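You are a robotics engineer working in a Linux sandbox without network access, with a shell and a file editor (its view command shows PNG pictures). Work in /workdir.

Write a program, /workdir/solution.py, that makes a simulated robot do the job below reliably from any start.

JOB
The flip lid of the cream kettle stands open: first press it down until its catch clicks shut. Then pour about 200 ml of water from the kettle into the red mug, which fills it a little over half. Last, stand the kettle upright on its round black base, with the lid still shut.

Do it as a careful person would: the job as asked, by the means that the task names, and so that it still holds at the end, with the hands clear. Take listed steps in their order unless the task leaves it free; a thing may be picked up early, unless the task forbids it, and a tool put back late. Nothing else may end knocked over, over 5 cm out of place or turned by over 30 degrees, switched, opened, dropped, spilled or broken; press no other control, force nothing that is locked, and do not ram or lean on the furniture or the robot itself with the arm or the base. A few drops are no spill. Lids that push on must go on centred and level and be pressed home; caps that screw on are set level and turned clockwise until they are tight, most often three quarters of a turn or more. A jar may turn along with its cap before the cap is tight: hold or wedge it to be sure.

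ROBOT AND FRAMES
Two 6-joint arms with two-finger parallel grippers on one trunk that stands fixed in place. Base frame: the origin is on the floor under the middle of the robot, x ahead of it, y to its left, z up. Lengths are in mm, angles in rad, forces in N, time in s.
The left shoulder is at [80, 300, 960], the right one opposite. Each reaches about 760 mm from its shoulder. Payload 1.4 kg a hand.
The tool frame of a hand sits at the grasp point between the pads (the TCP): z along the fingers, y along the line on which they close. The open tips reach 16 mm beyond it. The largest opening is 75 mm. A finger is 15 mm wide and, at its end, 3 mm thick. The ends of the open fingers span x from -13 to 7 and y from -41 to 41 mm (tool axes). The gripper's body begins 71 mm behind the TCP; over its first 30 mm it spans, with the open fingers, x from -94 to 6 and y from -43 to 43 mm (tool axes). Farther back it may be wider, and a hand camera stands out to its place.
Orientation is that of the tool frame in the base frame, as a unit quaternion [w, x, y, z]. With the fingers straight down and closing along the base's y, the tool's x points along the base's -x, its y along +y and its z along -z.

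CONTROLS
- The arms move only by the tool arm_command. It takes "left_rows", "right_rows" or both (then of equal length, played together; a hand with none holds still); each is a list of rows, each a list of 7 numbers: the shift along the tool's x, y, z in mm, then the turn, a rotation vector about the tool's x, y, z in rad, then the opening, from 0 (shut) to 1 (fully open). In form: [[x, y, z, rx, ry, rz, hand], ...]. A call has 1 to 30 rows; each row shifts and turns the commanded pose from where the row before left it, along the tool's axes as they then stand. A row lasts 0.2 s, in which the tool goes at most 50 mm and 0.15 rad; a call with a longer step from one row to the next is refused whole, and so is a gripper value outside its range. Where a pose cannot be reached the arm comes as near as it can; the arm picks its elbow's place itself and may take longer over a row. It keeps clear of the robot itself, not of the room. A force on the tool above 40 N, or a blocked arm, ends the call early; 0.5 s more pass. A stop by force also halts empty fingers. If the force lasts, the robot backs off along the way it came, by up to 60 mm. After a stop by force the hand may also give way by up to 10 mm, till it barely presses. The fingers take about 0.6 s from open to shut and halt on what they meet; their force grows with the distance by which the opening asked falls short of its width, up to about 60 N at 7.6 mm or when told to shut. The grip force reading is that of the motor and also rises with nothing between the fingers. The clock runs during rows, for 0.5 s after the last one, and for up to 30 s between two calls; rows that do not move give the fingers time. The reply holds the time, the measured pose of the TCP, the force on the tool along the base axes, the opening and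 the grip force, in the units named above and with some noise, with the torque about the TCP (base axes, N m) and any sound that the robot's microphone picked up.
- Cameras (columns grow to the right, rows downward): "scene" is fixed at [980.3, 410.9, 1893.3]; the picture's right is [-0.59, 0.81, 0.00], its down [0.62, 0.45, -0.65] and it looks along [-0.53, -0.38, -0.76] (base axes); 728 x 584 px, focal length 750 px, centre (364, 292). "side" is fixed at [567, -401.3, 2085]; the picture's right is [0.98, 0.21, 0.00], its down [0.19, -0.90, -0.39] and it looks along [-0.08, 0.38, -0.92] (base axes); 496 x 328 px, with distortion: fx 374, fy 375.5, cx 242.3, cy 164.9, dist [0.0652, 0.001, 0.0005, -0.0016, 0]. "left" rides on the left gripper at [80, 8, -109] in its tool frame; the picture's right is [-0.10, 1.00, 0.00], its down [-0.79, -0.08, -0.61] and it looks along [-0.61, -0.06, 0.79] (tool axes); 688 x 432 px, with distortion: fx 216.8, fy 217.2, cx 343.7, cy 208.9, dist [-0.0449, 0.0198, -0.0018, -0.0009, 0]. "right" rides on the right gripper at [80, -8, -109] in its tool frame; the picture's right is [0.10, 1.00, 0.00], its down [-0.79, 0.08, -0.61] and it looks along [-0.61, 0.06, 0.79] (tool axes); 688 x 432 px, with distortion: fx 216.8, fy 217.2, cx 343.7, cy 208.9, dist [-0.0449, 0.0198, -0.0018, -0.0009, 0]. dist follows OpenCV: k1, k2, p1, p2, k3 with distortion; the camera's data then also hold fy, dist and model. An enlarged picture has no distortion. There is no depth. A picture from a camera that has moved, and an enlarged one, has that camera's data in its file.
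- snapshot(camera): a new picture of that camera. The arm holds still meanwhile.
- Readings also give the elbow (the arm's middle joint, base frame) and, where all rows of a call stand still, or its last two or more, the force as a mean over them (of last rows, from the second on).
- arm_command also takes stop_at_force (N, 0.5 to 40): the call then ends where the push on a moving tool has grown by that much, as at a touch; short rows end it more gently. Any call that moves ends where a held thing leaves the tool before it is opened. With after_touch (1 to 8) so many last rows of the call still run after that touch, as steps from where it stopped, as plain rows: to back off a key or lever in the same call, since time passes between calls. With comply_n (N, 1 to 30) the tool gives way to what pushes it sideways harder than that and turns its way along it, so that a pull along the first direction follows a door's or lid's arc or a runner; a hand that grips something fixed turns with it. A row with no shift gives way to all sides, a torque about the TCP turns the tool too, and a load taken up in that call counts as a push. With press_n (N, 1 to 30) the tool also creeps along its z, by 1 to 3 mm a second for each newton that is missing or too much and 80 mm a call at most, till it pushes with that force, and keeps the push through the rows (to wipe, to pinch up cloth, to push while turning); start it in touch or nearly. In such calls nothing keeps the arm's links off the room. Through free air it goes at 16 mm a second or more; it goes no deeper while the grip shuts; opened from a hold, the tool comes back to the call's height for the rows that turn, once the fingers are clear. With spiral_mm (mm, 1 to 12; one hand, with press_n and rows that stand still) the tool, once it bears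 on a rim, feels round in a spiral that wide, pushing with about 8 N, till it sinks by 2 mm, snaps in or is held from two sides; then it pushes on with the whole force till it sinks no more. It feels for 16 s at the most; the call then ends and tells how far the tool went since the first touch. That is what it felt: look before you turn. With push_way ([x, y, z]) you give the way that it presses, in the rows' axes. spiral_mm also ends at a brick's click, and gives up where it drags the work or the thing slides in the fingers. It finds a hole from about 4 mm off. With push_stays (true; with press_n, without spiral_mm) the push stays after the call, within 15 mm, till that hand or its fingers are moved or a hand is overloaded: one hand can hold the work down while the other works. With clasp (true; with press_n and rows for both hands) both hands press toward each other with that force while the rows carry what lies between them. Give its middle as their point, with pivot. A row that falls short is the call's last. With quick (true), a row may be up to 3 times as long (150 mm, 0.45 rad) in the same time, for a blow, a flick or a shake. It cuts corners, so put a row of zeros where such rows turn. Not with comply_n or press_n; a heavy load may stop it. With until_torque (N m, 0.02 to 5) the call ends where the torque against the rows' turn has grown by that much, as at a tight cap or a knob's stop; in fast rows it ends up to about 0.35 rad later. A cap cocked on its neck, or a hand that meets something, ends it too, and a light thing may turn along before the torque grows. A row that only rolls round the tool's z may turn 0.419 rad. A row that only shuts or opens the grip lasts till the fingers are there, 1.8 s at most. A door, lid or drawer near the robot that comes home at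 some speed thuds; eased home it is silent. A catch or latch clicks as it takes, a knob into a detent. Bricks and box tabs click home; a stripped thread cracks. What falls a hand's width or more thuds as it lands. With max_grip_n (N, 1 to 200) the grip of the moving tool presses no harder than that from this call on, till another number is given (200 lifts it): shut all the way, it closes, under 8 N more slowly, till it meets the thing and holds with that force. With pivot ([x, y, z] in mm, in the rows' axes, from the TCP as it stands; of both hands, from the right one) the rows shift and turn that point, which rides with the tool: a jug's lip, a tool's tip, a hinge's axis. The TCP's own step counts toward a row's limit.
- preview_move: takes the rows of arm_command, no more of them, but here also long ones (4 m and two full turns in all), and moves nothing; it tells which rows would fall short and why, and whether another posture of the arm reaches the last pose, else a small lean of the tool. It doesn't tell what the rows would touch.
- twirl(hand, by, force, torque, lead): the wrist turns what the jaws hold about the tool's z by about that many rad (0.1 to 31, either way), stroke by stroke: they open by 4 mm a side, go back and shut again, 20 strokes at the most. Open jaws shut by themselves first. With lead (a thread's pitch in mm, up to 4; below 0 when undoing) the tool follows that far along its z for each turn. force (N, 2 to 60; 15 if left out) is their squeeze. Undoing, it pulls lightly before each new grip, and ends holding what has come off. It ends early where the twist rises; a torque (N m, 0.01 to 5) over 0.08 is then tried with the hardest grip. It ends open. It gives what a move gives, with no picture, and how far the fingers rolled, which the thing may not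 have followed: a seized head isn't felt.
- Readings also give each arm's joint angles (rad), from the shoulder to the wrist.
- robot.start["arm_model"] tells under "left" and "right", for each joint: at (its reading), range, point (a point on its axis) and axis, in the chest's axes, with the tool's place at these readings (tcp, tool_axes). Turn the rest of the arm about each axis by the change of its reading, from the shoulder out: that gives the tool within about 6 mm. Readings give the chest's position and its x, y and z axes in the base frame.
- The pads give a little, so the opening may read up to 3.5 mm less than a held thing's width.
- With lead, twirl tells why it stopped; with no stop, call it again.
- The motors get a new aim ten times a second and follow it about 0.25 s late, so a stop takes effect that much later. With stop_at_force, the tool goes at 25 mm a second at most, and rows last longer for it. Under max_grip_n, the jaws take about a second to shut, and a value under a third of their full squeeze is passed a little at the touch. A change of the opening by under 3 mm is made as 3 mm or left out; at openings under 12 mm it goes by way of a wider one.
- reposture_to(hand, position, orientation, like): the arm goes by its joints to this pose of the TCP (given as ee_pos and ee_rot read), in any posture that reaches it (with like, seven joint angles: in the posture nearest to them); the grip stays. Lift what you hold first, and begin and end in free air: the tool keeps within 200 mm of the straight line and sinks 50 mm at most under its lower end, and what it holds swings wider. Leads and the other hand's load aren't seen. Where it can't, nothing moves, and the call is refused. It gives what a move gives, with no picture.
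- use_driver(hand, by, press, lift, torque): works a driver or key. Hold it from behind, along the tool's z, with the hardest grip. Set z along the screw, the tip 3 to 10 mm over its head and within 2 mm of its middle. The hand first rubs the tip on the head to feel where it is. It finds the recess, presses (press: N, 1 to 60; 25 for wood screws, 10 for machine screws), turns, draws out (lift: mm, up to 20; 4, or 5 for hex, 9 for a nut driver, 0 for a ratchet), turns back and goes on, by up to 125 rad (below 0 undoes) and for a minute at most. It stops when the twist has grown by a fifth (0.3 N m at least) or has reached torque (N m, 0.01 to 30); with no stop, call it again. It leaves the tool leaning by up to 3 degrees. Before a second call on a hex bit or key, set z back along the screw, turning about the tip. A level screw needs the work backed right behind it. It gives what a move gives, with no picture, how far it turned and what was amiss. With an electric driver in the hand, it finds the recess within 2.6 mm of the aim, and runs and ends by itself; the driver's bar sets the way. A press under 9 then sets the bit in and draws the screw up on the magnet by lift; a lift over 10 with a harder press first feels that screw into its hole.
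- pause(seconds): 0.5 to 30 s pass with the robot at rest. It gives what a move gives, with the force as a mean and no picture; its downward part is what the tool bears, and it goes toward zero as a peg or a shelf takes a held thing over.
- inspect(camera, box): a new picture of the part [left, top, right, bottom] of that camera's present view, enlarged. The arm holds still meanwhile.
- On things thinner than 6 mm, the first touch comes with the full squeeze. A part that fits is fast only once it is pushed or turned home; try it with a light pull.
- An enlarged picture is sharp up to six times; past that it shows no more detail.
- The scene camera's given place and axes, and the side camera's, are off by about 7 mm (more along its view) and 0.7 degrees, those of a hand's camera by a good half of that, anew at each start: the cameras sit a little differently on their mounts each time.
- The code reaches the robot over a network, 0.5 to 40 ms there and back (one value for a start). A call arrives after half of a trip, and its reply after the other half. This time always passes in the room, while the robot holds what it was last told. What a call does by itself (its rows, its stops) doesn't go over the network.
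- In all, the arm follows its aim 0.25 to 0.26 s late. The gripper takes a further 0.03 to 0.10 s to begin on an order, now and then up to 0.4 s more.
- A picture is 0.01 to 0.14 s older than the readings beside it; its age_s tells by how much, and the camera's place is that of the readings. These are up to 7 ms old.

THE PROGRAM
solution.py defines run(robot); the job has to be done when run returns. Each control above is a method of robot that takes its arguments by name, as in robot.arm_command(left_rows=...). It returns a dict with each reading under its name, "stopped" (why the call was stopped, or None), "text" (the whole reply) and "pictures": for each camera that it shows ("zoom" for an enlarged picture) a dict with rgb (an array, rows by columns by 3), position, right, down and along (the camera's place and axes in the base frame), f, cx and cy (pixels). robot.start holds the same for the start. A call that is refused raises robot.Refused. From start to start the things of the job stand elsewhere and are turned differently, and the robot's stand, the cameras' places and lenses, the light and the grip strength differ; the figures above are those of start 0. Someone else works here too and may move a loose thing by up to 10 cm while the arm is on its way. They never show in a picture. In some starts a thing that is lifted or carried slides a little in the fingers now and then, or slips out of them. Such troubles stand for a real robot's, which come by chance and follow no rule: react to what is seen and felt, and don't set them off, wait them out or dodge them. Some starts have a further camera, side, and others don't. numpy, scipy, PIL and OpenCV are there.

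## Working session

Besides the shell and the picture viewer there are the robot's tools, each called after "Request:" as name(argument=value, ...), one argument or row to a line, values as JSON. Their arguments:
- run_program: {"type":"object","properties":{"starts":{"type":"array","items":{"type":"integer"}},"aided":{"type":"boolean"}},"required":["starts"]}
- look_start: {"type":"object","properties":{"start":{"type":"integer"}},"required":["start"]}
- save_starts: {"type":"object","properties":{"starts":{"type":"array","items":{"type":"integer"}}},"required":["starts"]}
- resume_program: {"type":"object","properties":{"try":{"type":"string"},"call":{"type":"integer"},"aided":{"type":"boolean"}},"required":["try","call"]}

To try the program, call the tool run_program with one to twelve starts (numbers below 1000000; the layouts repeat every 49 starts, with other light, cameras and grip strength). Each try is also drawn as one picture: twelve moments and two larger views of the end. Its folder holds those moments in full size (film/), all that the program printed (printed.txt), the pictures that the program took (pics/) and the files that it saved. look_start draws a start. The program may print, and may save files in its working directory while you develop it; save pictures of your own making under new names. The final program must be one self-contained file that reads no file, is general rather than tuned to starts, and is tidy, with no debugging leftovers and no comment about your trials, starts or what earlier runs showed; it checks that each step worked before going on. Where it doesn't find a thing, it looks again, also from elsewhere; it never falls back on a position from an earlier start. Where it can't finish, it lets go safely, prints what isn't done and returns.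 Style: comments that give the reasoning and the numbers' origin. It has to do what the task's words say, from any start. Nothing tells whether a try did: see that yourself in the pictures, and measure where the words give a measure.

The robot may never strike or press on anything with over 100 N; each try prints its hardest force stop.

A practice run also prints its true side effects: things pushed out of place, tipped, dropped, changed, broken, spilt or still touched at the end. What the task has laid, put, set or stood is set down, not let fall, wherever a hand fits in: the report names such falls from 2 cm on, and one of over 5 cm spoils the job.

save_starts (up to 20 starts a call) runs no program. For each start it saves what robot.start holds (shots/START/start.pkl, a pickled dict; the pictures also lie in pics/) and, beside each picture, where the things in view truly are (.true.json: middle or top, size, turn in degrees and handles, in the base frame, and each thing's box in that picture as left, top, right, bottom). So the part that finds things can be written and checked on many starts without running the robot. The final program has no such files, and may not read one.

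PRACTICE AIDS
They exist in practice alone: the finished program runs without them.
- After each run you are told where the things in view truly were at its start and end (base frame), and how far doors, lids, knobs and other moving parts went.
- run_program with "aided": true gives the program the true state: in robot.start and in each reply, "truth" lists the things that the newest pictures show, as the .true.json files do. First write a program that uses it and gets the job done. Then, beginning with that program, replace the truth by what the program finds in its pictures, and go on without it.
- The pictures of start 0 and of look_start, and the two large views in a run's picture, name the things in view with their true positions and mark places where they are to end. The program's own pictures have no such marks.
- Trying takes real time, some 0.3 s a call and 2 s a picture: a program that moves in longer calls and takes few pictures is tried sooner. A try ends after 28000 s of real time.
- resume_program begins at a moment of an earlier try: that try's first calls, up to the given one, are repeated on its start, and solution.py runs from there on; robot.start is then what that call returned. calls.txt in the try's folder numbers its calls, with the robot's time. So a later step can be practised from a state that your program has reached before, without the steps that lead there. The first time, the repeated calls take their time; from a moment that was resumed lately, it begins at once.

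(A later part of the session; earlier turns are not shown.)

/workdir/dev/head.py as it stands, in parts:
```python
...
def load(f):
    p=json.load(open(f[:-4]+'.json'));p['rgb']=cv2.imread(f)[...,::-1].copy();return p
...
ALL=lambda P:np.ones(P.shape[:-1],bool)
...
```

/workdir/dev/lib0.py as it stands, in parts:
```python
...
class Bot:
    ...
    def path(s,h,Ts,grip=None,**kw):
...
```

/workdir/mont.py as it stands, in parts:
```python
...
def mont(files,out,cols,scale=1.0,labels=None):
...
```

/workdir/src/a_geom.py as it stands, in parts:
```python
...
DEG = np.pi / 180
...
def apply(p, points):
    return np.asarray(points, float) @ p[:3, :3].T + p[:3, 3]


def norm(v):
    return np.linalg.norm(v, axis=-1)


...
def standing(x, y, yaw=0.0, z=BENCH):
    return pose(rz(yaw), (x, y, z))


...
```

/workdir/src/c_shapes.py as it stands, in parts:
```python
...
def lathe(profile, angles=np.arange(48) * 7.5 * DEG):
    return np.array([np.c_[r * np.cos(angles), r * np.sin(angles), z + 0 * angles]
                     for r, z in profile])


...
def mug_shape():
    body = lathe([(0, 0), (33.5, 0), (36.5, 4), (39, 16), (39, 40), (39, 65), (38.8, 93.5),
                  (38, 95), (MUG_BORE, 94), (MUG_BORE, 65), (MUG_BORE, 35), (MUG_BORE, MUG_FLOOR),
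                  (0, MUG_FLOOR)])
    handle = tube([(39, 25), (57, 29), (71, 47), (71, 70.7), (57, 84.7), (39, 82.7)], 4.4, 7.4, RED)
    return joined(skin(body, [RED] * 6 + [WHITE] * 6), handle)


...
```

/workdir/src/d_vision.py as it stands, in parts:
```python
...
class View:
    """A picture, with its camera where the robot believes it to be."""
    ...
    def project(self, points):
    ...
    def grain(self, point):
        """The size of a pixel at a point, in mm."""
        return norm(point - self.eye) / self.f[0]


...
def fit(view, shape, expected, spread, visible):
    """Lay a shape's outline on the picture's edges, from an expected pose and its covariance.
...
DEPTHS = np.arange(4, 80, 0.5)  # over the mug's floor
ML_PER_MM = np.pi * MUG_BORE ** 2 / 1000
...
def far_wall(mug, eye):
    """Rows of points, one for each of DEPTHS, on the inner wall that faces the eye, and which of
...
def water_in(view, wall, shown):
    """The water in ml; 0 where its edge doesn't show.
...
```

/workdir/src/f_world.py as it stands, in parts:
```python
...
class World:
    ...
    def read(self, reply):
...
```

Request:
run_program(
  starts=[39,40,41,42,43,44,45,46,47,48],
)

```text
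start 39: the program ran to its end; ended at 234 s after 288 calls; force stops 0; side effects: none; picture: runs/057_start39/film.png
truly, at the start (base frame, mm): kettle lid middle [511.0, -138.0, 1186.0], turned to 81.8 degrees (shut 0.0, open 82.0); kettle middle [508.0, -117.0, 1028.0], turned -81.0 degrees; mug middle [449.0, -317.0, 977.0], turned 106.0 degrees; kettle base middle [544.0, 209.0, 941.0], turned -3.0 degrees; kettle switch middle [416.0, -155.0, 952.0], turned to 0.0 degrees (shut 0.0, open 14.0); assembly bench third drawer middle [556.0, 200.0, 762.0], slid to 0.0 (shut 0.0, open 379.0); battery pack middle [542.0, 594.0, 966.0], turned 138.0 degrees; cordless drill pack right latch middle [575.0, 571.0, 1000.0], turned to -0.0 degrees (shut 0.0, open 8.0); bench sponge middle [650.0, -450.0, 945.0]; assembly bench fourth drawer middle [556.0, -400.0, 762.0], slid to 0.0 (shut 0.0, open 379.0)
truly, at the end (base frame, mm): kettle lid middle [549.0, 209.0, 1145.0], turned to -0.0 degrees (shut 0.0, open 82.0); kettle middle [561.0, 184.0, 1044.0], turned -62.0 degrees; mug middle [449.0, -317.0, 977.0], turned 106.0 degrees; kettle base middle [544.0, 209.0, 941.0], turned -3.0 degrees; kettle switch middle [488.0, 117.0, 968.0], turned to 0.0 degrees (shut 0.0, open 14.0)
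truly, parts that move: kettle lid turns from 0 (shut) to 82 (open) degrees: 81.8 at the start, -0 to 81.8 on the way, -0 at the end; kettle switch turns from 0 (shut) to 14 (open) degrees: 0 at the start, 0 to 0 on the way, 0 at the end; assembly bench third drawer slides from 0 (shut) to 379 (open) mm: 0 at the start, 0 to 0 on the way, 0 at the end; cordless drill pack right latch turns from 0 (shut) to 8 (open) degrees: -0 at the start, -0 to -0 on the way, -0 at the end; assembly bench fourth drawer slides from 0 (shut) to 379 (open) mm: 0 at the start, 0 to 0 on the way, 0 at the end; drilling jig clamp turns from 0 (shut) to 90 (open) degrees: -0 at the start, -0 to -0 on the way, -0 at the end; impact driver spindle turns from 0 (shut) to 360 (open) degrees: -0 at the start, -0 to -0 on the way, -0 at the end
Done: the mug holds about 204 ml.

start 40: the program ran to its end; ended at 243 s after 292 calls; force stops 0; side effects: none; picture: runs/057_start40/film.png
truly, at the start (base frame, mm): kettle lid middle [574.0, 55.0, 1186.0], turned to 81.8 degrees (shut 0.0, open 82.0); kettle middle [552.0, 56.0, 1028.0], turned -3.0 degrees; mug middle [625.0, -210.0, 977.0], turned 79.0 degrees; kettle base middle [522.0, 288.0, 941.0], turned 78.0 degrees; assembly bench third drawer middle [556.0, 300.0, 762.0], slid to 0.0 (shut 0.0, open 379.0); bench sponge middle [650.0, -350.0, 945.0]; kettle switch middle [570.0, -42.0, 952.0], turned to 0.0 degrees (shut 0.0, open 14.0); assembly bench fourth drawer middle [556.0, -300.0, 762.0], slid to 0.0 (shut 0.0, open 379.0)
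truly, at the end (base frame, mm): kettle lid middle [522.0, 288.0, 1145.0], turned to -0.0 degrees (shut 0.0, open 82.0); kettle middle [536.0, 312.0, 1044.0], turned 62.0 degrees; mug middle [625.0, -210.0, 977.0], turned 79.0 degrees; kettle base middle [522.0, 288.0, 941.0], turned 78.0 degrees
truly, parts that move: kettle lid turns from 0 (shut) to 82 (open) degrees: 81.8 at the start, -0 to 81.8 on the way, -0 at the end; assembly bench third drawer slides from 0 (shut) to 379 (open) mm: 0 at the start, 0 to 0 on the way, 0 at the end; kettle switch turns from 0 (shut) to 14 (open) degrees: 0 at the start, 0 to 0 on the way, 0 at the end; assembly bench fourth drawer slides from 0 (shut) to 379 (open) mm: 0 at the start, 0 to 0 on the way, 0 at the end; drilling jig clamp turns from 0 (shut) to 90 (open) degrees: -0 at the start, -0 to -0 on the way, -0 at the end; impact driver spindle turns from 0 (shut) to 360 (open) degrees: -0 at the start, -0 to -0 on the way, -0 at the end; cordless drill pack right latch turns from 0 (shut) to 8 (open) degrees: -0 at the start, -0 to -0 on the way, -0 at the end; impact driver trigger slides from 0 (shut) to 8 (open) mm: -0 at the start, -0 to -0 on the way, -0 at the end
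Done: the mug holds about 210 ml.

start 41: the program ran to its end; ended at 215 s after 266 calls; force stops 0; side effects: none; picture: runs/057_start41/film.png
truly, at the start (base frame, mm): kettle lid middle [499.0, -18.0, 1186.0], turned to 81.8 degrees (shut 0.0, open 82.0); kettle middle [484.0, -35.0, 1028.0], turned 48.0 degrees; mug middle [385.0, -260.0, 977.0], turned 23.0 degrees; kettle base middle [512.0, 260.0, 941.0], turned -75.0 degrees; assembly bench third drawer middle [506.0, 250.0, 762.0], slid to 0.0 (shut 0.0, open 379.0); bench sponge middle [600.0, -400.0, 945.0]; assembly bench fourth drawer middle [506.0, -350.0, 762.0], slid to 0.0 (shut 0.0, open 379.0); cordless drill pack right latch middle [525.0, 621.0, 1000.0], turned to -0.0 degrees (shut 0.0, open 8.0); battery pack middle [492.0, 644.0, 966.0], turned 138.0 degrees; cartridge fuse middle [660.0, -360.0, 941.0], turned -106.0 degrees
truly, at the end (base frame, mm): kettle lid middle [514.0, 265.0, 1145.0], turned to -0.0 degrees (shut 0.0, open 82.0); kettle middle [528.0, 289.0, 1044.0], turned 61.0 degrees; mug middle [385.0, -260.0, 977.0], turned 23.0 degrees; kettle base middle [512.0, 260.0, 941.0], turned -75.0 degrees
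truly, parts that move: kettle lid turns from 0 (shut) to 82 (open) degrees: 81.8 at the start, -0 to 81.8 on the way, -0 at the end; assembly bench third drawer slides from 0 (shut) to 379 (open) mm: 0 at the start, 0 to 0 on the way, 0 at the end; assembly bench fourth drawer slides from 0 (shut) to 379 (open) mm: 0 at the start, 0 to 0 on the way, 0 at the end; cordless drill pack right latch turns from 0 (shut) to 8 (open) degrees: -0 at the start, -0 to -0 on the way, -0 at the end; kettle switch turns from 0 (shut) to 14 (open) degrees: 0 at the start, 0 to 0 on the way, 0 at the end; drilling jig clamp turns from 0 (shut) to 90 (open) degrees: -0 at the start, -0 to -0 on the way, -0 at the end; impact driver spindle turns from 0 (shut) to 360 (open) degrees: -0 at the start, -0 to -0 on the way, -0 at the end; impact driver trigger slides from 0 (shut) to 8 (open) mm: -0 at the start, -0 to -0 on the way, -0 at the end
Done: the mug holds about 199 ml.

start 42: the program ran to its end; ended at 219 s after 260 calls; force stops 0; side effects: none; picture: runs/057_start42/film.png
truly, at the start (base frame, mm): kettle lid middle [596.0, -39.0, 1186.0], turned to 81.8 degrees (shut 0.0, open 82.0); kettle middle [575.0, -45.0, 1028.0], turned 13.0 degrees; mug middle [538.0, -299.0, 977.0], turned -77.0 degrees; kettle base middle [582.0, 189.0, 941.0], turned -70.0 degrees; brass nipple middle [600.0, 328.0, 758.0], turned -90.0 degrees; M12 x 50 hex bolt middle [600.0, 390.0, 757.0], turned -90.0 degrees; brass elbow middle [613.0, 258.0, 746.0], turned -90.0 degrees; kettle switch middle [620.0, -133.0, 952.0], turned to 0.0 degrees (shut 0.0, open 14.0); assembly bench fourth drawer middle [656.0, -400.0, 762.0], slid to 0.0 (shut 0.0, open 379.0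); assembly bench third drawer middle [656.0, 200.0, 762.0], slid to 0.0 (shut 0.0, open 379.0); battery pack middle [642.0, 594.0, 966.0], turned 138.0 degrees
truly, at the end (base frame, mm): kettle lid middle [584.0, 194.0, 1145.0], turned to -0.0 degrees (shut 0.0, open 82.0); kettle middle [599.0, 218.0, 1044.0], turned 59.0 degrees; mug middle [538.0, -299.0, 977.0], turned -77.0 degrees; kettle base middle [582.0, 189.0, 941.0], turned -70.0 degrees
truly, parts that move: kettle lid turns from 0 (shut) to 82 (open) degrees: 81.8 at the start, -0 to 81.8 on the way, -0 at the end; kettle switch turns from 0 (shut) to 14 (open) degrees: 0 at the start, 0 to 0 on the way, 0 at the end; assembly bench fourth drawer slides from 0 (shut) to 379 (open) mm: 0 at the start, 0 to 0 on the way, 0 at the end; assembly bench third drawer slides from 0 (shut) to 379 (open) mm: 0 at the start, 0 to 0 on the way, 0 at the end; impact driver spindle turns from 0 (shut) to 360 (open) degrees: -0 at the start, -0 to -0 on the way, -0 at the end; cordless drill pack right latch turns from 0 (shut) to 8 (open) degrees: -0 at the start, -0 to -0 on the way, -0 at the end; impact driver trigger slides from 0 (shut) to 8 (open) mm: -0 at the start, -0 to -0 on the way, -0 at the end; impact driver pack left latch turns from 0 (shut) to 8 (open) degrees: -0 at the start, -0 to -0 on the way, -0 at the end
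Done: the mug holds about 200 ml.

start 43: the program ran to its end; ended at 245 s after 295 calls; force stops 0; side effects: none; picture: runs/057_start43/film.png
truly, at the start (base frame, mm): kettle lid middle [571.0, -53.0, 1186.0], turned to 81.8 degrees (shut 0.0, open 82.0); kettle middle [570.0, -31.0, 1028.0], turned -90.0 degrees; mug middle [404.0, -94.0, 977.0], turned 126.0 degrees; kettle base middle [734.0, 202.0, 941.0], turned 4.0 degrees; kettle switch middle [473.0, -55.0, 952.0], turned to 0.0 degrees (shut 0.0, open 14.0); assembly bench third drawer middle [556.0, 250.0, 762.0], slid to 0.0 (shut 0.0, open 379.0); bench sponge middle [650.0, -400.0, 945.0]; assembly bench fourth drawer middle [556.0, -350.0, 762.0], slid to 0.0 (shut 0.0, open 379.0)
truly, at the end (base frame, mm): kettle lid middle [732.0, 206.0, 1145.0], turned to -0.0 degrees (shut 0.0, open 82.0); kettle middle [719.0, 230.0, 1044.0], turned 120.0 degrees; mug middle [404.0, -94.0, 977.0], turned 126.0 degrees; kettle base middle [734.0, 202.0, 941.0], turned 4.0 degrees
truly, parts that move: kettle lid turns from 0 (shut) to 82 (open) degrees: 81.8 at the start, -0 to 81.8 on the way, -0 at the end; kettle switch turns from 0 (shut) to 14 (open) degrees: 0 at the start, 0 to 0 on the way, 0 at the end; assembly bench third drawer slides from 0 (shut) to 379 (open) mm: 0 at the start, 0 to 0 on the way, 0 at the end; assembly bench fourth drawer slides from 0 (shut) to 379 (open) mm: 0 at the start, 0 to 0 on the way, 0 at the end; drilling jig clamp turns from 0 (shut) to 90 (open) degrees: -0 at the start, -0 to -0 on the way, -0 at the end; fuse tester test button slides from 0 (shut) to 5 (open) mm: -0 at the start, -0 to -0 on the way, -0 at the end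; drilling jig wing screw turns from 0 (shut) to 1440 (open) degrees: 0 at the start, 0 to 0 on the way, 0 at the end; impact driver spindle turns from 0 (shut) to 360 (open) degrees: -0 at the start, -0 to -0 on the way, -0 at the end
Done: the mug holds about 195 ml.

start 44: the program ran to its end; ended at 230 s after 291 calls; force stops 0; side effects: none; picture: runs/057_start44/film.png
truly, at the start (base frame, mm): kettle lid middle [666.0, -22.0, 1186.0], turned to 81.8 degrees (shut 0.0, open 82.0); kettle middle [644.0, -24.0, 1028.0], turned 3.0 degrees; mug middle [498.0, -228.0, 977.0], turned 101.0 degrees; kettle base middle [567.0, 204.0, 941.0], turned 144.0 degrees; battery pack middle [542.0, 594.0, 966.0], turned 138.0 degrees; assembly bench third drawer middle [556.0, 200.0, 762.0], slid to 0.0 (shut 0.0, open 379.0); cordless drill pack right latch middle [575.0, 571.0, 1000.0], turned to -0.0 degrees (shut 0.0, open 8.0); bench sponge middle [650.0, -450.0, 945.0]; assembly bench fourth drawer middle [556.0, -400.0, 762.0], slid to 0.0 (shut 0.0, open 379.0)
truly, at the end (base frame, mm): kettle lid middle [567.0, 207.0, 1145.0], turned to -0.0 degrees (shut 0.0, open 82.0); kettle middle [582.0, 231.0, 1044.0], turned 61.0 degrees; mug middle [498.0, -228.0, 977.0], turned 101.0 degrees; kettle base middle [567.0, 204.0, 941.0], turned 144.0 degrees
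truly, parts that move: kettle lid turns from 0 (shut) to 82 (open) degrees: 81.8 at the start, -0 to 81.8 on the way, -0 at the end; assembly bench third drawer slides from 0 (shut) to 379 (open) mm: 0 at the start, 0 to 0 on the way, 0 at the end; cordless drill pack right latch turns from 0 (shut) to 8 (open) degrees: -0 at the start, -0 to -0 on the way, -0 at the end; assembly bench fourth drawer slides from 0 (shut) to 379 (open) mm: 0 at the start, 0 to 0 on the way, 0 at the end; kettle switch turns from 0 (shut) to 14 (open) degrees: 0 at the start, 0 to 0 on the way, 0 at the end; drilling jig clamp turns from 0 (shut) to 90 (open) degrees: -0 at the start, -0 to -0 on the way, -0 at the end; drilling jig wing screw turns from 0 (shut) to 1440 (open) degrees: 0 at the start, 0 to 0 on the way, 0 at the end; fuse tester test button slides from 0 (shut) to 5 (open) mm: -0 at the start, -0 to -0 on the way, -0 at the end
Done: the mug holds about 203 ml.

start 45: the program ran to its end; ended at 192 s after 236 calls; force stops 0; side effects: none; picture: runs/057_start45/film.png
truly, at the start (base frame, mm): kettle lid middle [561.0, -9.0, 1186.0], turned to 81.8 degrees (shut 0.0, open 82.0); kettle middle [583.0, -11.0, 1028.0], turned 176.0 degrees; mug middle [585.0, -245.0, 977.0], turned 42.0 degrees; kettle base middle [594.0, 282.0, 941.0], turned 142.0 degrees; brass elbow middle [613.0, 358.0, 746.0], turned -90.0 degrees; kettle switch middle [566.0, 88.0, 952.0], turned to 0.0 degrees (shut 0.0, open 14.0); brass nipple middle [600.0, 428.0, 758.0], turned -90.0 degrees; assembly bench fourth drawer middle [656.0, -300.0, 762.0], slid to 0.0 (shut 0.0, open 379.0); assembly bench third drawer middle [656.0, 300.0, 762.0], slid to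 0.0 (shut 0.0, open 379.0); M12 x 50 hex bolt middle [600.0, 490.0, 757.0], turned -90.0 degrees
truly, at the end (base frame, mm): kettle lid middle [593.0, 285.0, 1145.0], turned to -0.0 degrees (shut 0.0, open 82.0); kettle middle [608.0, 309.0, 1044.0], turned 60.0 degrees; mug middle [585.0, -245.0, 977.0], turned 42.0 degrees; kettle base middle [594.0, 282.0, 941.0], turned 142.0 degrees
truly, parts that move: kettle lid turns from 0 (shut) to 82 (open) degrees: 81.8 at the start, -0 to 81.8 on the way, -0 at the end; kettle switch turns from 0 (shut) to 14 (open) degrees: 0 at the start, 0 to 0 on the way, 0 at the end; assembly bench fourth drawer slides from 0 (shut) to 379 (open) mm: 0 at the start, 0 to 0 on the way, 0 at the end; assembly bench third drawer slides from 0 (shut) to 379 (open) mm: 0 at the start, 0 to 0 on the way, 0 at the end; impact driver spindle turns from 0 (shut) to 360 (open) degrees: -0 at the start, -0 to -0 on the way, -0 at the end; cordless drill pack right latch turns from 0 (shut) to 8 (open) degrees: -0 at the start, -0 to -0 on the way, -0 at the end; impact driver trigger slides from 0 (shut) to 8 (open) mm: -0 at the start, -0 to -0 on the way, -0 at the end
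Done: the mug holds about 201 ml.

start 46: the program ran to its end; ended at 158 s after 211 calls; force stops 0; side effects: none; picture: runs/057_start46/film.png
truly, at the start (base frame, mm): kettle lid middle [486.0, -95.0, 1186.0], turned to 81.8 degrees (shut 0.0, open 82.0); kettle middle [493.0, -116.0, 1028.0], turned 107.0 degrees; mug middle [512.0, -315.0, 977.0], turned 4.0 degrees; kettle base middle [495.0, 217.0, 941.0], turned 145.0 degrees; cordless drill pack right latch middle [525.0, 571.0, 1000.0], turned to -0.0 degrees (shut 0.0, open 8.0); assembly bench third drawer middle [506.0, 200.0, 762.0], slid to 0.0 (shut 0.0, open 379.0); battery pack middle [492.0, 594.0, 966.0], turned 138.0 degrees; bench sponge middle [600.0, -450.0, 945.0]; assembly bench fourth drawer middle [506.0, -400.0, 762.0], slid to 0.0 (shut 0.0, open 379.0); cartridge fuse middle [660.0, -410.0, 941.0], turned -106.0 degrees
truly, at the end (base frame, mm): kettle lid middle [488.0, 218.0, 1145.0], turned to -0.0 degrees (shut 0.0, open 82.0); kettle middle [460.0, 214.0, 1044.0], turned -171.0 degrees; mug middle [512.0, -315.0, 977.0], turned 4.0 degrees; kettle base middle [495.0, 217.0, 941.0], turned 145.0 degrees; kettle switch middle [421.0, 305.0, 968.0], turned to 0.0 degrees (shut 0.0, open 14.0)
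truly, parts that move: kettle lid turns from 0 (shut) to 82 (open) degrees: 81.8 at the start, -0 to 81.8 on the way, -0 at the end; cordless drill pack right latch turns from 0 (shut) to 8 (open) degrees: -0 at the start, -0 to -0 on the way, -0 at the end; assembly bench third drawer slides from 0 (shut) to 379 (open) mm: 0 at the start, 0 to 0 on the way, 0 at the end; assembly bench fourth drawer slides from 0 (shut) to 379 (open) mm: 0 at the start, 0 to 0 on the way, 0 at the end; kettle switch turns from 0 (shut) to 14 (open) degrees: 0 at the start, 0 to 0 on the way, 0 at the end; drilling jig clamp turns from 0 (shut) to 90 (open) degrees: -0 at the start, -0 to -0 on the way, -0 at the end; fuse tester test button slides from 0 (shut) to 5 (open) mm: -0 at the start, -0 to -0 on the way, -0 at the end; drilling jig wing screw turns from 0 (shut) to 1440 (open) degrees: 0 at the start, 0 to 0 on the way, 0 at the end
Done: the mug holds about 201 ml.

start 47: the program ran to its end; ended at 236 s after 287 calls; force stops 0; side effects: none; picture: runs/057_start47/film.png
truly, at the start (base frame, mm): kettle lid middle [593.0, -20.0, 1186.0], turned to 81.8 degrees (shut 0.0, open 82.0); kettle middle [585.0, 0.0, 1028.0], turned -68.0 degrees; mug middle [575.0, -286.0, 977.0], turned -137.0 degrees; kettle base middle [617.0, 304.0, 941.0], turned -84.0 degrees; kettle switch middle [504.0, -59.0, 952.0], turned to 0.0 degrees (shut 0.0, open 14.0); brass nipple middle [600.0, 428.0, 758.0], turned -90.0 degrees; assembly bench third drawer middle [656.0, 300.0, 762.0], slid to 0.0 (shut 0.0, open 379.0); assembly bench fourth drawer middle [656.0, -300.0, 762.0], slid to 0.0 (shut 0.0, open 379.0)
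truly, at the end (base frame, mm): kettle lid middle [622.0, 310.0, 1145.0], turned to -0.0 degrees (shut 0.0, open 82.0); kettle middle [628.0, 337.0, 1044.0], turned 80.0 degrees; mug middle [575.0, -286.0, 977.0], turned -136.0 degrees; kettle base middle [617.0, 304.0, 941.0], turned -85.0 degrees
truly, parts that move: kettle lid turns from 0 (shut) to 82 (open) degrees: 81.8 at the start, -0 to 81.8 on the way, -0 at the end; kettle switch turns from 0 (shut) to 14 (open) degrees: 0 at the start, 0 to 0 on the way, 0 at the end; assembly bench third drawer slides from 0 (shut) to 379 (open) mm: 0 at the start, 0 to 0 on the way, 0 at the end; assembly bench fourth drawer slides from 0 (shut) to 379 (open) mm: 0 at the start, 0 to 0 on the way, 0 at the end; cordless drill pack right latch turns from 0 (shut) to 8 (open) degrees: -0 at the start, -0 to -0 on the way, -0 at the end; impact driver spindle turns from 0 (shut) to 360 (open) degrees: -0 at the start, -0 to -0 on the way, -0 at the end; impact driver trigger slides from 0 (shut) to 8 (open) mm: -0 at the start, -0 to -0 on the way, -0 at the end; impact driver pack left latch turns from 0 (shut) to 8 (open) degrees: -0 at the start, -0 to -0 on the way, -0 at the end
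Done: the mug holds about 199 ml.

start 48: the program ran to its end; ended at 223 s after 263 calls; force stops 0; side effects: none; picture: runs/057_start48/film.png
truly, at the start (base frame, mm): kettle lid middle [489.0, 25.0, 1186.0], turned to 81.8 degrees (shut 0.0, open 82.0); kettle middle [489.0, 47.0, 1028.0], turned -93.0 degrees; mug middle [481.0, -257.0, 977.0], turned 84.0 degrees; kettle base middle [573.0, 299.0, 941.0], turned -106.0 degrees; kettle switch middle [392.0, 28.0, 952.0], turned to 0.0 degrees (shut 0.0, open 14.0); assembly bench third drawer middle [556.0, 300.0, 762.0], slid to 0.0 (shut 0.0, open 379.0); bench sponge middle [650.0, -350.0, 945.0]
truly, at the end (base frame, mm): kettle lid middle [573.0, 295.0, 1145.0], turned to -0.0 degrees (shut 0.0, open 82.0); kettle middle [587.0, 270.0, 1044.0], turned -60.0 degrees; mug middle [481.0, -257.0, 977.0], turned 84.0 degrees; kettle base middle [573.0, 299.0, 941.0], turned -106.0 degrees; kettle switch middle [516.0, 201.0, 968.0], turned to 0.0 degrees (shut 0.0, open 14.0)
truly, parts that move: kettle lid turns from 0 (shut) to 82 (open) degrees: 81.8 at the start, -0 to 81.8 on the way, -0 at the end; kettle switch turns from 0 (shut) to 14 (open) degrees: 0 at the start, 0 to 0 on the way, 0 at the end; assembly bench third drawer slides from 0 (shut) to 379 (open) mm: 0 at the start, 0 to 0 on the way, 0 at the end; assembly bench fourth drawer slides from 0 (shut) to 379 (open) mm: 0 at the start, 0 to 0 on the way, 0 at the end; impact driver spindle turns from 0 (shut) to 360 (open) degrees: -0 at the start, -0 to -0 on the way, -0 at the end; drilling jig clamp turns from 0 (shut) to 90 (open) degrees: -0 at the start, -0 to -0 on the way, -0 at the end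; drilling jig wing screw turns from 0 (shut) to 1440 (open) degrees: 0 at the start, 0 to 0 on the way, 0 at the end; drilling jig clamp foot slides from 0 (shut) to 5 (open) mm: 0 at the start, 0 to 0 on the way, 0 at the end
Done: the mug holds about 201 ml.
```

```bash
cd /workdir && cat dev/lastzoom.py; cat dev/head.py; ls runs/057_start40 runs/057_start40/film; ls runs/057_start40/pics | grep png | tail -40 | tr '\n' ' '; cat runs/057_start*/printed.txt
```

```text
exec(open('/workdir/dev/head.py').read())
ims=[];lab=[]
for d in sorted(glob.glob('/workdir/runs/%03d_start*'%int(sys.argv[1]))):
    n='%s_%s'%(sys.argv[1],d.split('start')[1])
    L=[l.split() for l in open(d+'/dbg.txt') if ' poured ' in l]
    if not L: continue
    c=int(L[-1][0]);s=[s for s in states(n) if s['kind']=='inspect' and s['calls']<=c][-1]
    j=revive(s);w=j.world.supposing();p=load(s['file']);v=View(p);w.see(s['camera'],v,'mug')
    wall,shown=far_wall(w.onto(s['camera'])@w.at['mug'],v.eye);im=p['rgb'][...,::-1].copy()
    for ml,col in((170,(255,0,0)),(200,(0,160,0)),(230,(255,0,0))):
        i=np.searchsorted(DEPTHS*ML_PER_MM,ml)
        for u in v.project(wall[i][[2,6,18,22]]): cv2.circle(im,tuple(int(x) for x in u),3,col,-1)
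    u=v.project(apply(w.onto(s['camera'])@w.at['mug'],[0,0,80]));r=int(55/v.grain(w.at['mug'][:3,3]))
    im=cv2.getRectSubPix(im,(2*r,2*r),tuple(map(float,u)));ims.append(cv2.resize(im,(360,360)));lab.append('%s %s %s'%(d.split('start')[1],L[-1][3],L[-1][4]))
mont(ims,'/workdir/v/a.png',4,1,lab)
import json,glob,sys,time,pickle,os
for _f in sorted(glob.glob('/workdir/src/[a-z]_*.py')): exec(open(_f).read())
sys.path.insert(0,'/workdir');from mont import mont
exec(open('/workdir/dev/truthlib.py').read())
def load(f):
    p=json.load(open(f[:-4]+'.json'));p['rgb']=cv2.imread(f)[...,::-1].copy();return p
def start(s): return pickle.load(open(f'/workdir/shots/{s}/start.pkl','rb'))
def start_truth(s):
    from dev.layouts import layouts
    global _L
    if '_L' not in globals(): _L=layouts()
    return {k:standing(*v) for k,v in _L[s].items()}
def draw(pic,r,scale=1):
    view=View(pic);im=cv2.resize(pic['rgb'][...,::-1].copy(),None,fx=scale,fy=scale)
    for u,o,w in zip(view.project(r['P'])*scale,r['off'],r['w']):
        if np.abs(u).max()<5000: cv2.circle(im,tuple(int(v) for v in u),1,(0,255,0) if o<1 else (255,0,255),-1)
    return im
ALL=lambda P:np.ones(P.shape[:-1],bool)

class _D:
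    truth={}
    def __call__(s,*a): print(*a)
    def __getattr__(s,n): return lambda *a,**k:None
dbg=_D()
def rundir(n): n,_,s=str(n).partition('_');return sorted(glob.glob('/workdir/runs/%03d_start%s'%(int(n),s or '*')))[0]
def states(n):
    d=rundir(n);f=open(d+'/states.pkl','rb');out=[]
    while True:
        try: out.append(pickle.load(f))
        except EOFError: break
    pics=[p for p in sorted(glob.glob(d+'/pics/*.png')) if not os.path.basename(p).startswith('000_')]
    for s,p in zip(out,pics[len(pics)-len(out):]): s['file']=p
    return out
from copy import deepcopy
def revive(s):
    j=Job.__new__(Job);w=World.__new__(World);a=Arms.__new__(Arms)
    vars(w).update(deepcopy(s['world']));w.shapes={'mug':mug_shape(),'base':base_shape()};w.set_lid(w.lid);w.first={c:View(load(os.path.dirname(s['file'])+'/000_%s.png'%c)) for c in w.place}
    vars(a).update(deepcopy(s['arms']));a.world=w;a.robot=None
    vars(j).update(deepcopy(s['job']));j.world=w;j.arms=a;j.robot=None;j.hull=kettle_shape(0)[0].mean(1)[::9];j.fixed=[c for c in FIXED if c in w.place]
    return j
runs/057_start40:
calls.txt
film
film.png
pics
printed.txt
solution.py

runs/057_start40/film:
00_0s.png
01_29s.png
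02_49s.png
03_78s.png
04_100s.png
05_122s.png
06_144s.png
07_176s.png
08_206s.png
09_216s.png
10_235s.png
11_243s.png
226_side.png 229_zoom.png 232_zoom.png 234_zoom.png 236_zoom.png 238_right.png 239_scene.png 240_side.png 242_scene.png 246_right.png 247_scene.png 248_side.png 252_scene.png 254_right.png 256_scene.png 259_scene.png 261_left.png 264_scene.png 266_left.png 269_scene.png 271_left.png 274_scene.png 276_left.png 277_scene.png 281_left.png 282_scene.png 283_side.png 284_zoom.png 285_zoom.png 288_left.png 289_scene.png 290_side.png 291_zoom.png 292_zoom.png 296_scene.png 298_left.png 302_scene.png 303_zoom.png 304_zoom.png 305_scene.png Done: the mug holds about 204 ml.
Done: the mug holds about 210 ml.
Done: the mug holds about 199 ml.
Done: the mug holds about 200 ml.
Done: the mug holds about 195 ml.
Done: the mug holds about 203 ml.
Done: the mug holds about 201 ml.
Done: the mug holds about 201 ml.
Done: the mug holds about 199 ml.
Done: the mug holds about 201 ml.
```

```bash
cd /workdir && cat > dev/lastzoom2.py <<'E'
exec(open('/workdir/dev/head.py').read())
# final builds keep no states: fit the mug from its true end place in the last enlarged picture of the pour
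mugs=json.loads(sys.argv[2]);ims=[];lab=[]
for s,(x,y,yaw) in mugs.items():
    d='/workdir/runs/%03d_start%s'%(int(sys.argv[1]),s)
    true=standing(x,y,yaw*DEG)
    for f in sorted(glob.glob(d+'/pics/*_zoom.png'))[::-1]:
        p=load(f);v=View(p);u=v.project(apply(true,[0,0,60]))
        if norm((u-v.size/2)/v.size)<0.3: break
    sp=np.diag(np.r_[12,12,12,1.5*DEG,1.5*DEG,2*DEG]**2);at=true
    for _ in range(2): at,_,sh,q=fit(v,mug_shape(),at,sp,ALL)
    wall,shown=far_wall(at,v.eye);im=p['rgb'][...,::-1].copy()
    for ml,col in((170,(255,0,0)),(200,(0,160,0)),(230,(255,0,0))):
        i=np.searchsorted(DEPTHS*ML_PER_MM,ml)
        for u in v.project(wall[i][[2,6,18,22]]): cv2.circle(im,tuple(int(x) for x in u),3,col,-1)
    for u in v.project(apply(at,lathe([(38,95)],np.arange(16)*22.5*DEG)[0])): cv2.circle(im,tuple(int(x) for x in u),2,(0,255,255),-1)
    u=v.project(apply(at,[0,0,80]));r=int(55/v.grain(at[:3,3]))
    im=cv2.getRectSubPix(im,(2*r,2*r),tuple(map(float,u)));ims.append(cv2.resize(im,(380,380)));lab.append('%s %s q%.2f %.0f'%(s,os.path.basename(f)[:3],q,water_in(v,wall,shown)));print(lab[-1])
mont(ims,'/workdir/v/a.png',4,1,lab)
E
python dev/lastzoom2.py 57 '{"39":[449,-317,106],"40":[625,-210,79],"41":[385,-260,23],"42":[538,-299,-77],"43":[404,-94,126],"44":[498,-228,101],"45":[585,-245,42],"46":[512,-315,4],"47":[575,-286,-136],"48":[481,-257,84]}'
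python - <<'E'
import cv2,sys,numpy as np
sys.path.insert(0,'/workdir');from mont import mont
ims=[];lab=[]
for s in range(39,49):
    im=cv2.imread(f'/workdir/runs/057_start{s}/film.png');h,w=im.shape[:2]
    ims.append(cv2.resize(im[int(h*0.6):,:w//2],(480,300)));lab.append(str(s))
mont(ims,'/workdir/v/b.png',3,1,lab)
E
```

```text
39 213 q0.78 206
40 236 q0.67 214
41 210 q0.91 199
42 211 q0.78 198
43 235 q0.91 201
44 236 q0.92 211
45 180 q0.66 203
46 189 q0.87 203
47 179 q0.69 128
48 216 q0.83 203
```

View /workdir/v/a.png

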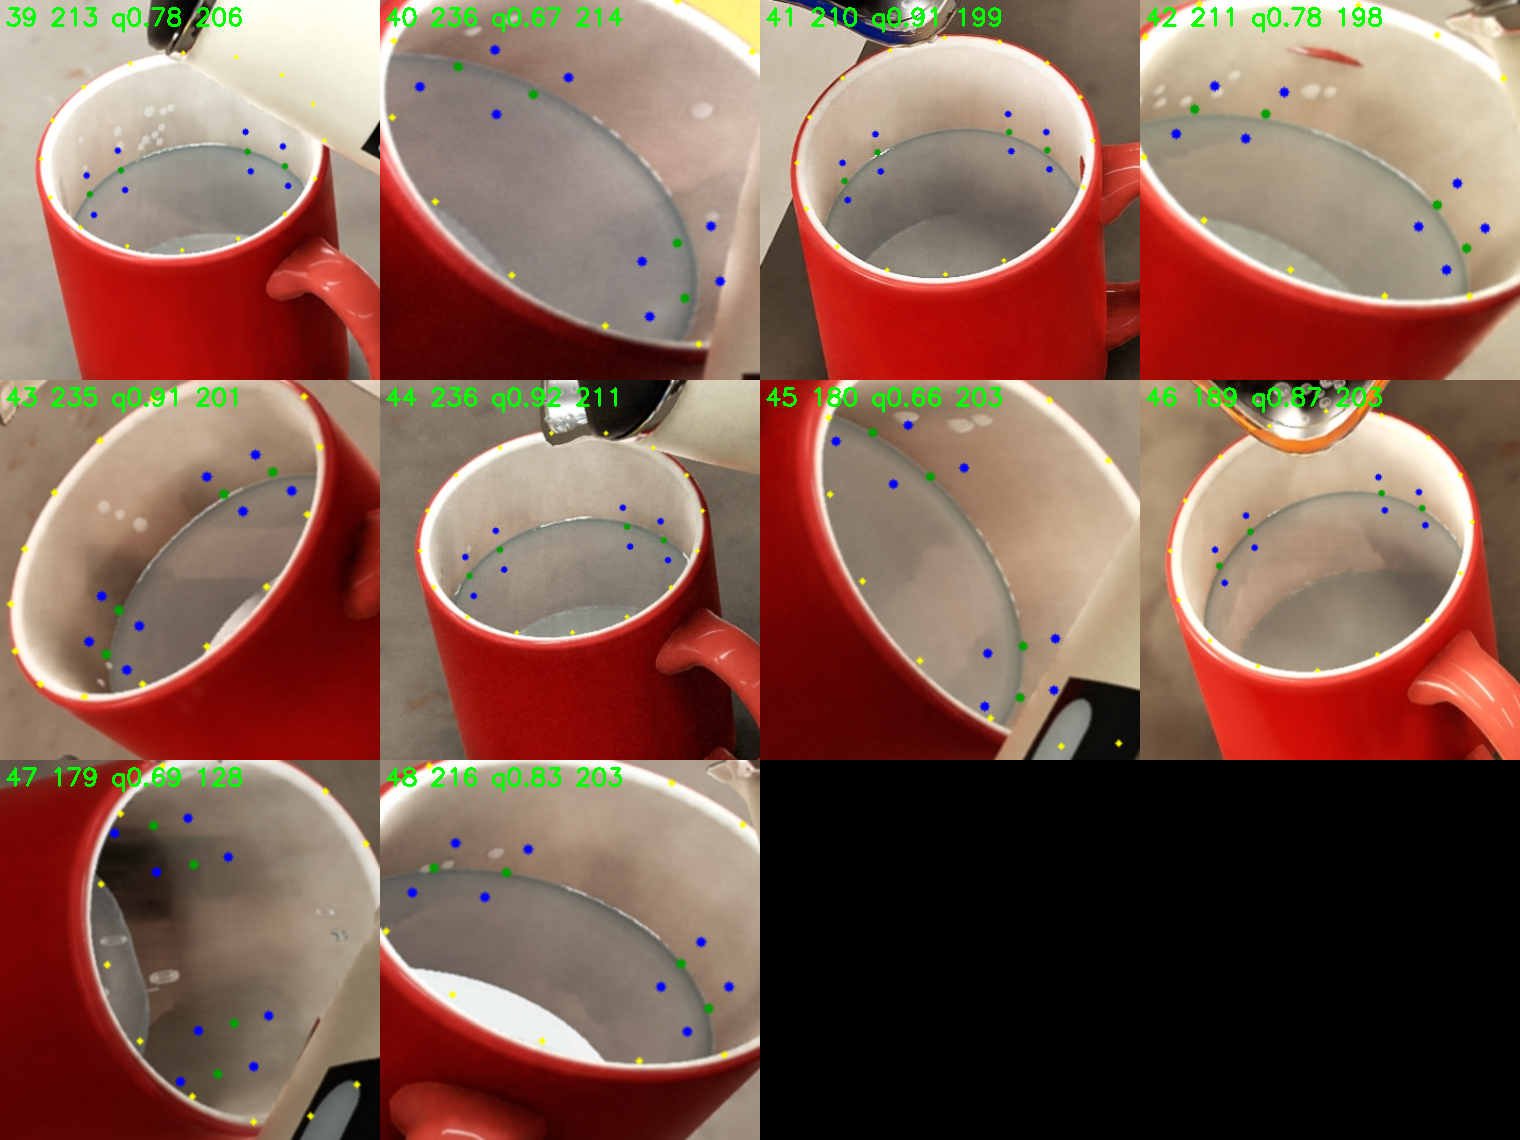

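View /workdir/v/b.png

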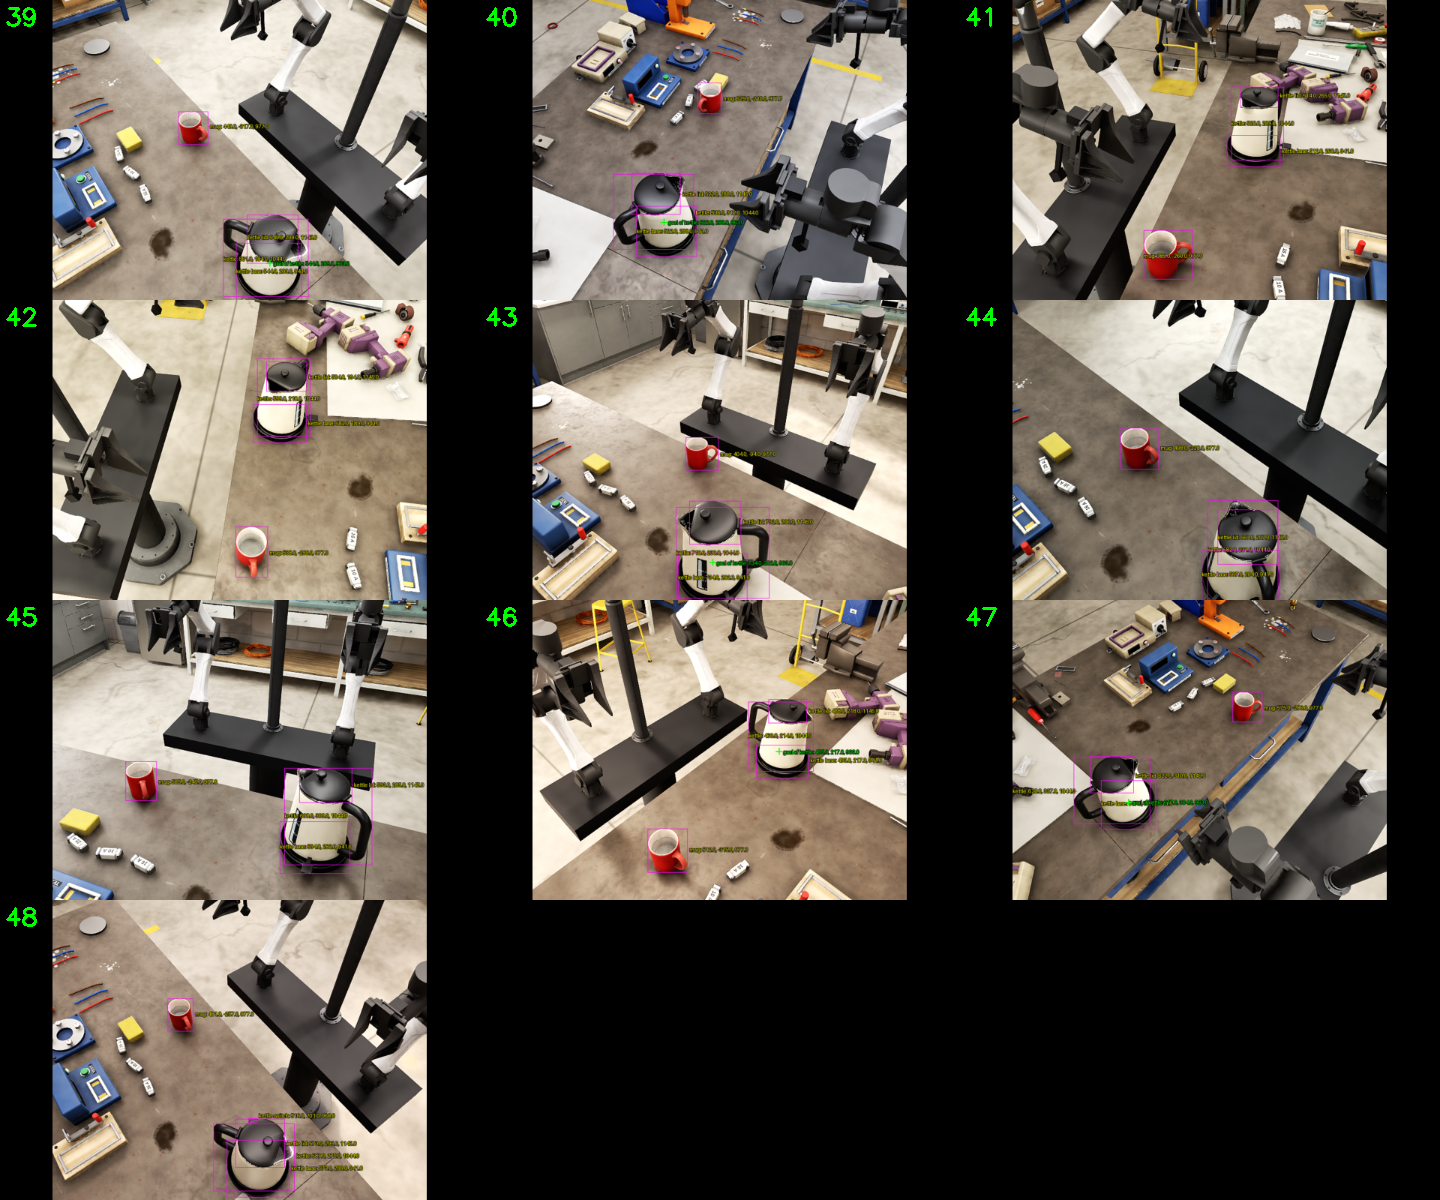

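```bash
cd /workdir && ls runs/057_start47/pics | grep png | tail -75 | tr '\n' ' '; cat > /tmp/c47.py <<'E'
exec(open('/workdir/dev/head.py').read())
true=standing(575,-286,-136*DEG);fs=[]
for f in sorted(glob.glob('/workdir/runs/057_start47/pics/*_zoom.png')):
    p=load(f);v=View(p);u=v.project(apply(true,[0,0,60]));o=norm((u-v.size/2)/v.size)
    if o<0.6: fs.append(f)
ims=[];lab=[];at=true
for f in fs[::-1][:3]+[f for f in fs if '/179_' in f]:
    p=load(f);v=View(p);sp=np.diag(np.r_[12,12,12,1.5*DEG,1.5*DEG,2*DEG]**2)
    for _ in range(3): at,_,sh,q=fit(v,mug_shape(),at,sp,ALL)
    wall,shown=far_wall(at,v.eye);im=p['rgb'][...,::-1].copy()
    for ml,col in((170,(255,0,0)),(200,(0,160,0)),(230,(255,0,0))):
        for u in v.project(wall[np.searchsorted(DEPTHS*ML_PER_MM,ml)][[2,6,18,22]]): cv2.circle(im,tuple(int(x) for x in u),3,col,-1)
    for u in v.project(apply(at,lathe([(38,95)],np.arange(16)*22.5*DEG)[0])): cv2.circle(im,tuple(int(x) for x in u),2,(0,255,255),-1)
    ims.append(cv2.resize(im,(560,int(560*im.shape[0]/im.shape[1]))));lab.append('%s q%.2f %.0f'%(os.path.basename(f)[:3],q,water_in(v,wall,shown)));print(lab[-1])
mont(ims,'/workdir/v/a.png',2,1,lab)
E
python /tmp/c47.py; md5sum solution.py runs/057_start47/solution.py
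```

```text
154_zoom.png 156_zoom.png 158_zoom.png 161_right.png 162_scene.png 163_side.png 166_zoom.png 168_zoom.png 170_zoom.png 172_zoom.png 174_zoom.png 177_zoom.png 179_zoom.png 181_right.png 182_scene.png 183_side.png 186_zoom.png 188_zoom.png 190_zoom.png 192_zoom.png 194_zoom.png 197_zoom.png 199_zoom.png 201_zoom.png 203_zoom.png 205_right.png 206_scene.png 207_side.png 210_zoom.png 212_zoom.png 214_zoom.png 216_zoom.png 218_zoom.png 220_right.png 221_scene.png 222_side.png 225_zoom.png 227_zoom.png 229_zoom.png 231_right.png 232_scene.png 233_side.png 235_scene.png 236_side.png 241_right.png 242_scene.png 243_side.png 247_scene.png 249_right.png 251_scene.png 254_scene.png 256_left.png 259_scene.png 261_left.png 264_scene.png 266_left.png 269_scene.png 271_left.png 272_scene.png 276_left.png 277_scene.png 278_side.png 279_zoom.png 280_zoom.png 283_left.png 284_scene.png 285_side.png 286_zoom.png 287_zoom.png 291_scene.png 293_left.png 297_scene.png 298_zoom.png 299_zoom.png 300_scene.png 229 q0.66 202
227 q0.68 202
225 q0.67 201
179 q0.69 128
d73996473b6c7e649069031f553b4a36  solution.py
d73996473b6c7e649069031f553b4a36  runs/057_start47/solution.py
```

View /workdir/v/a.png

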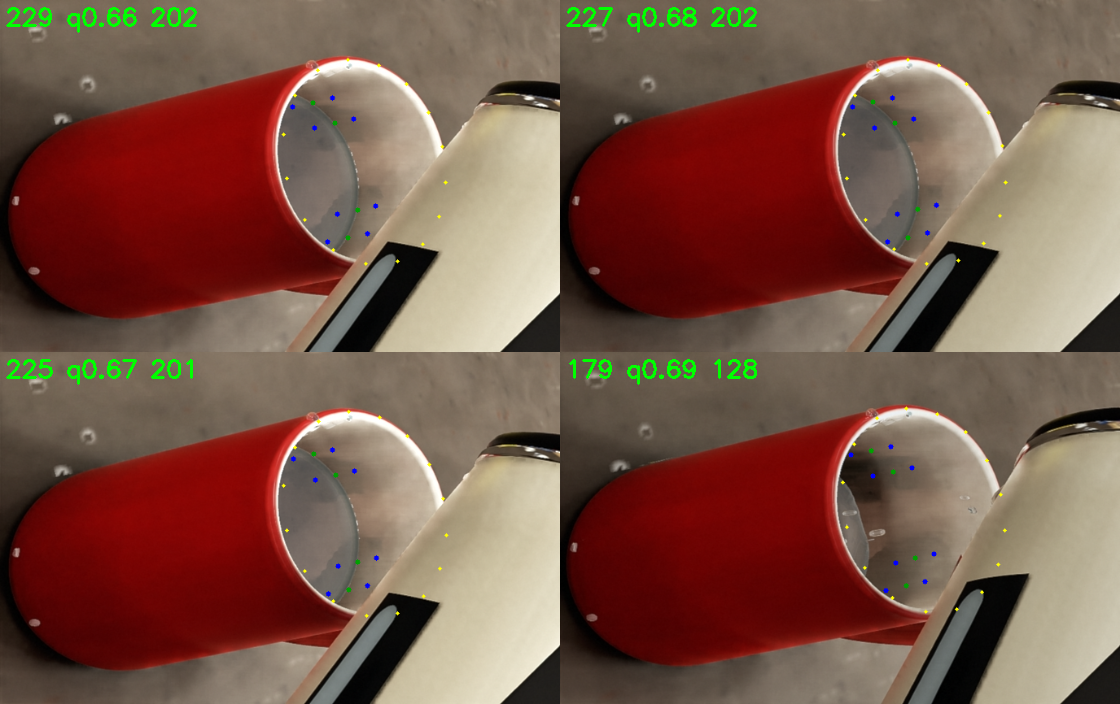

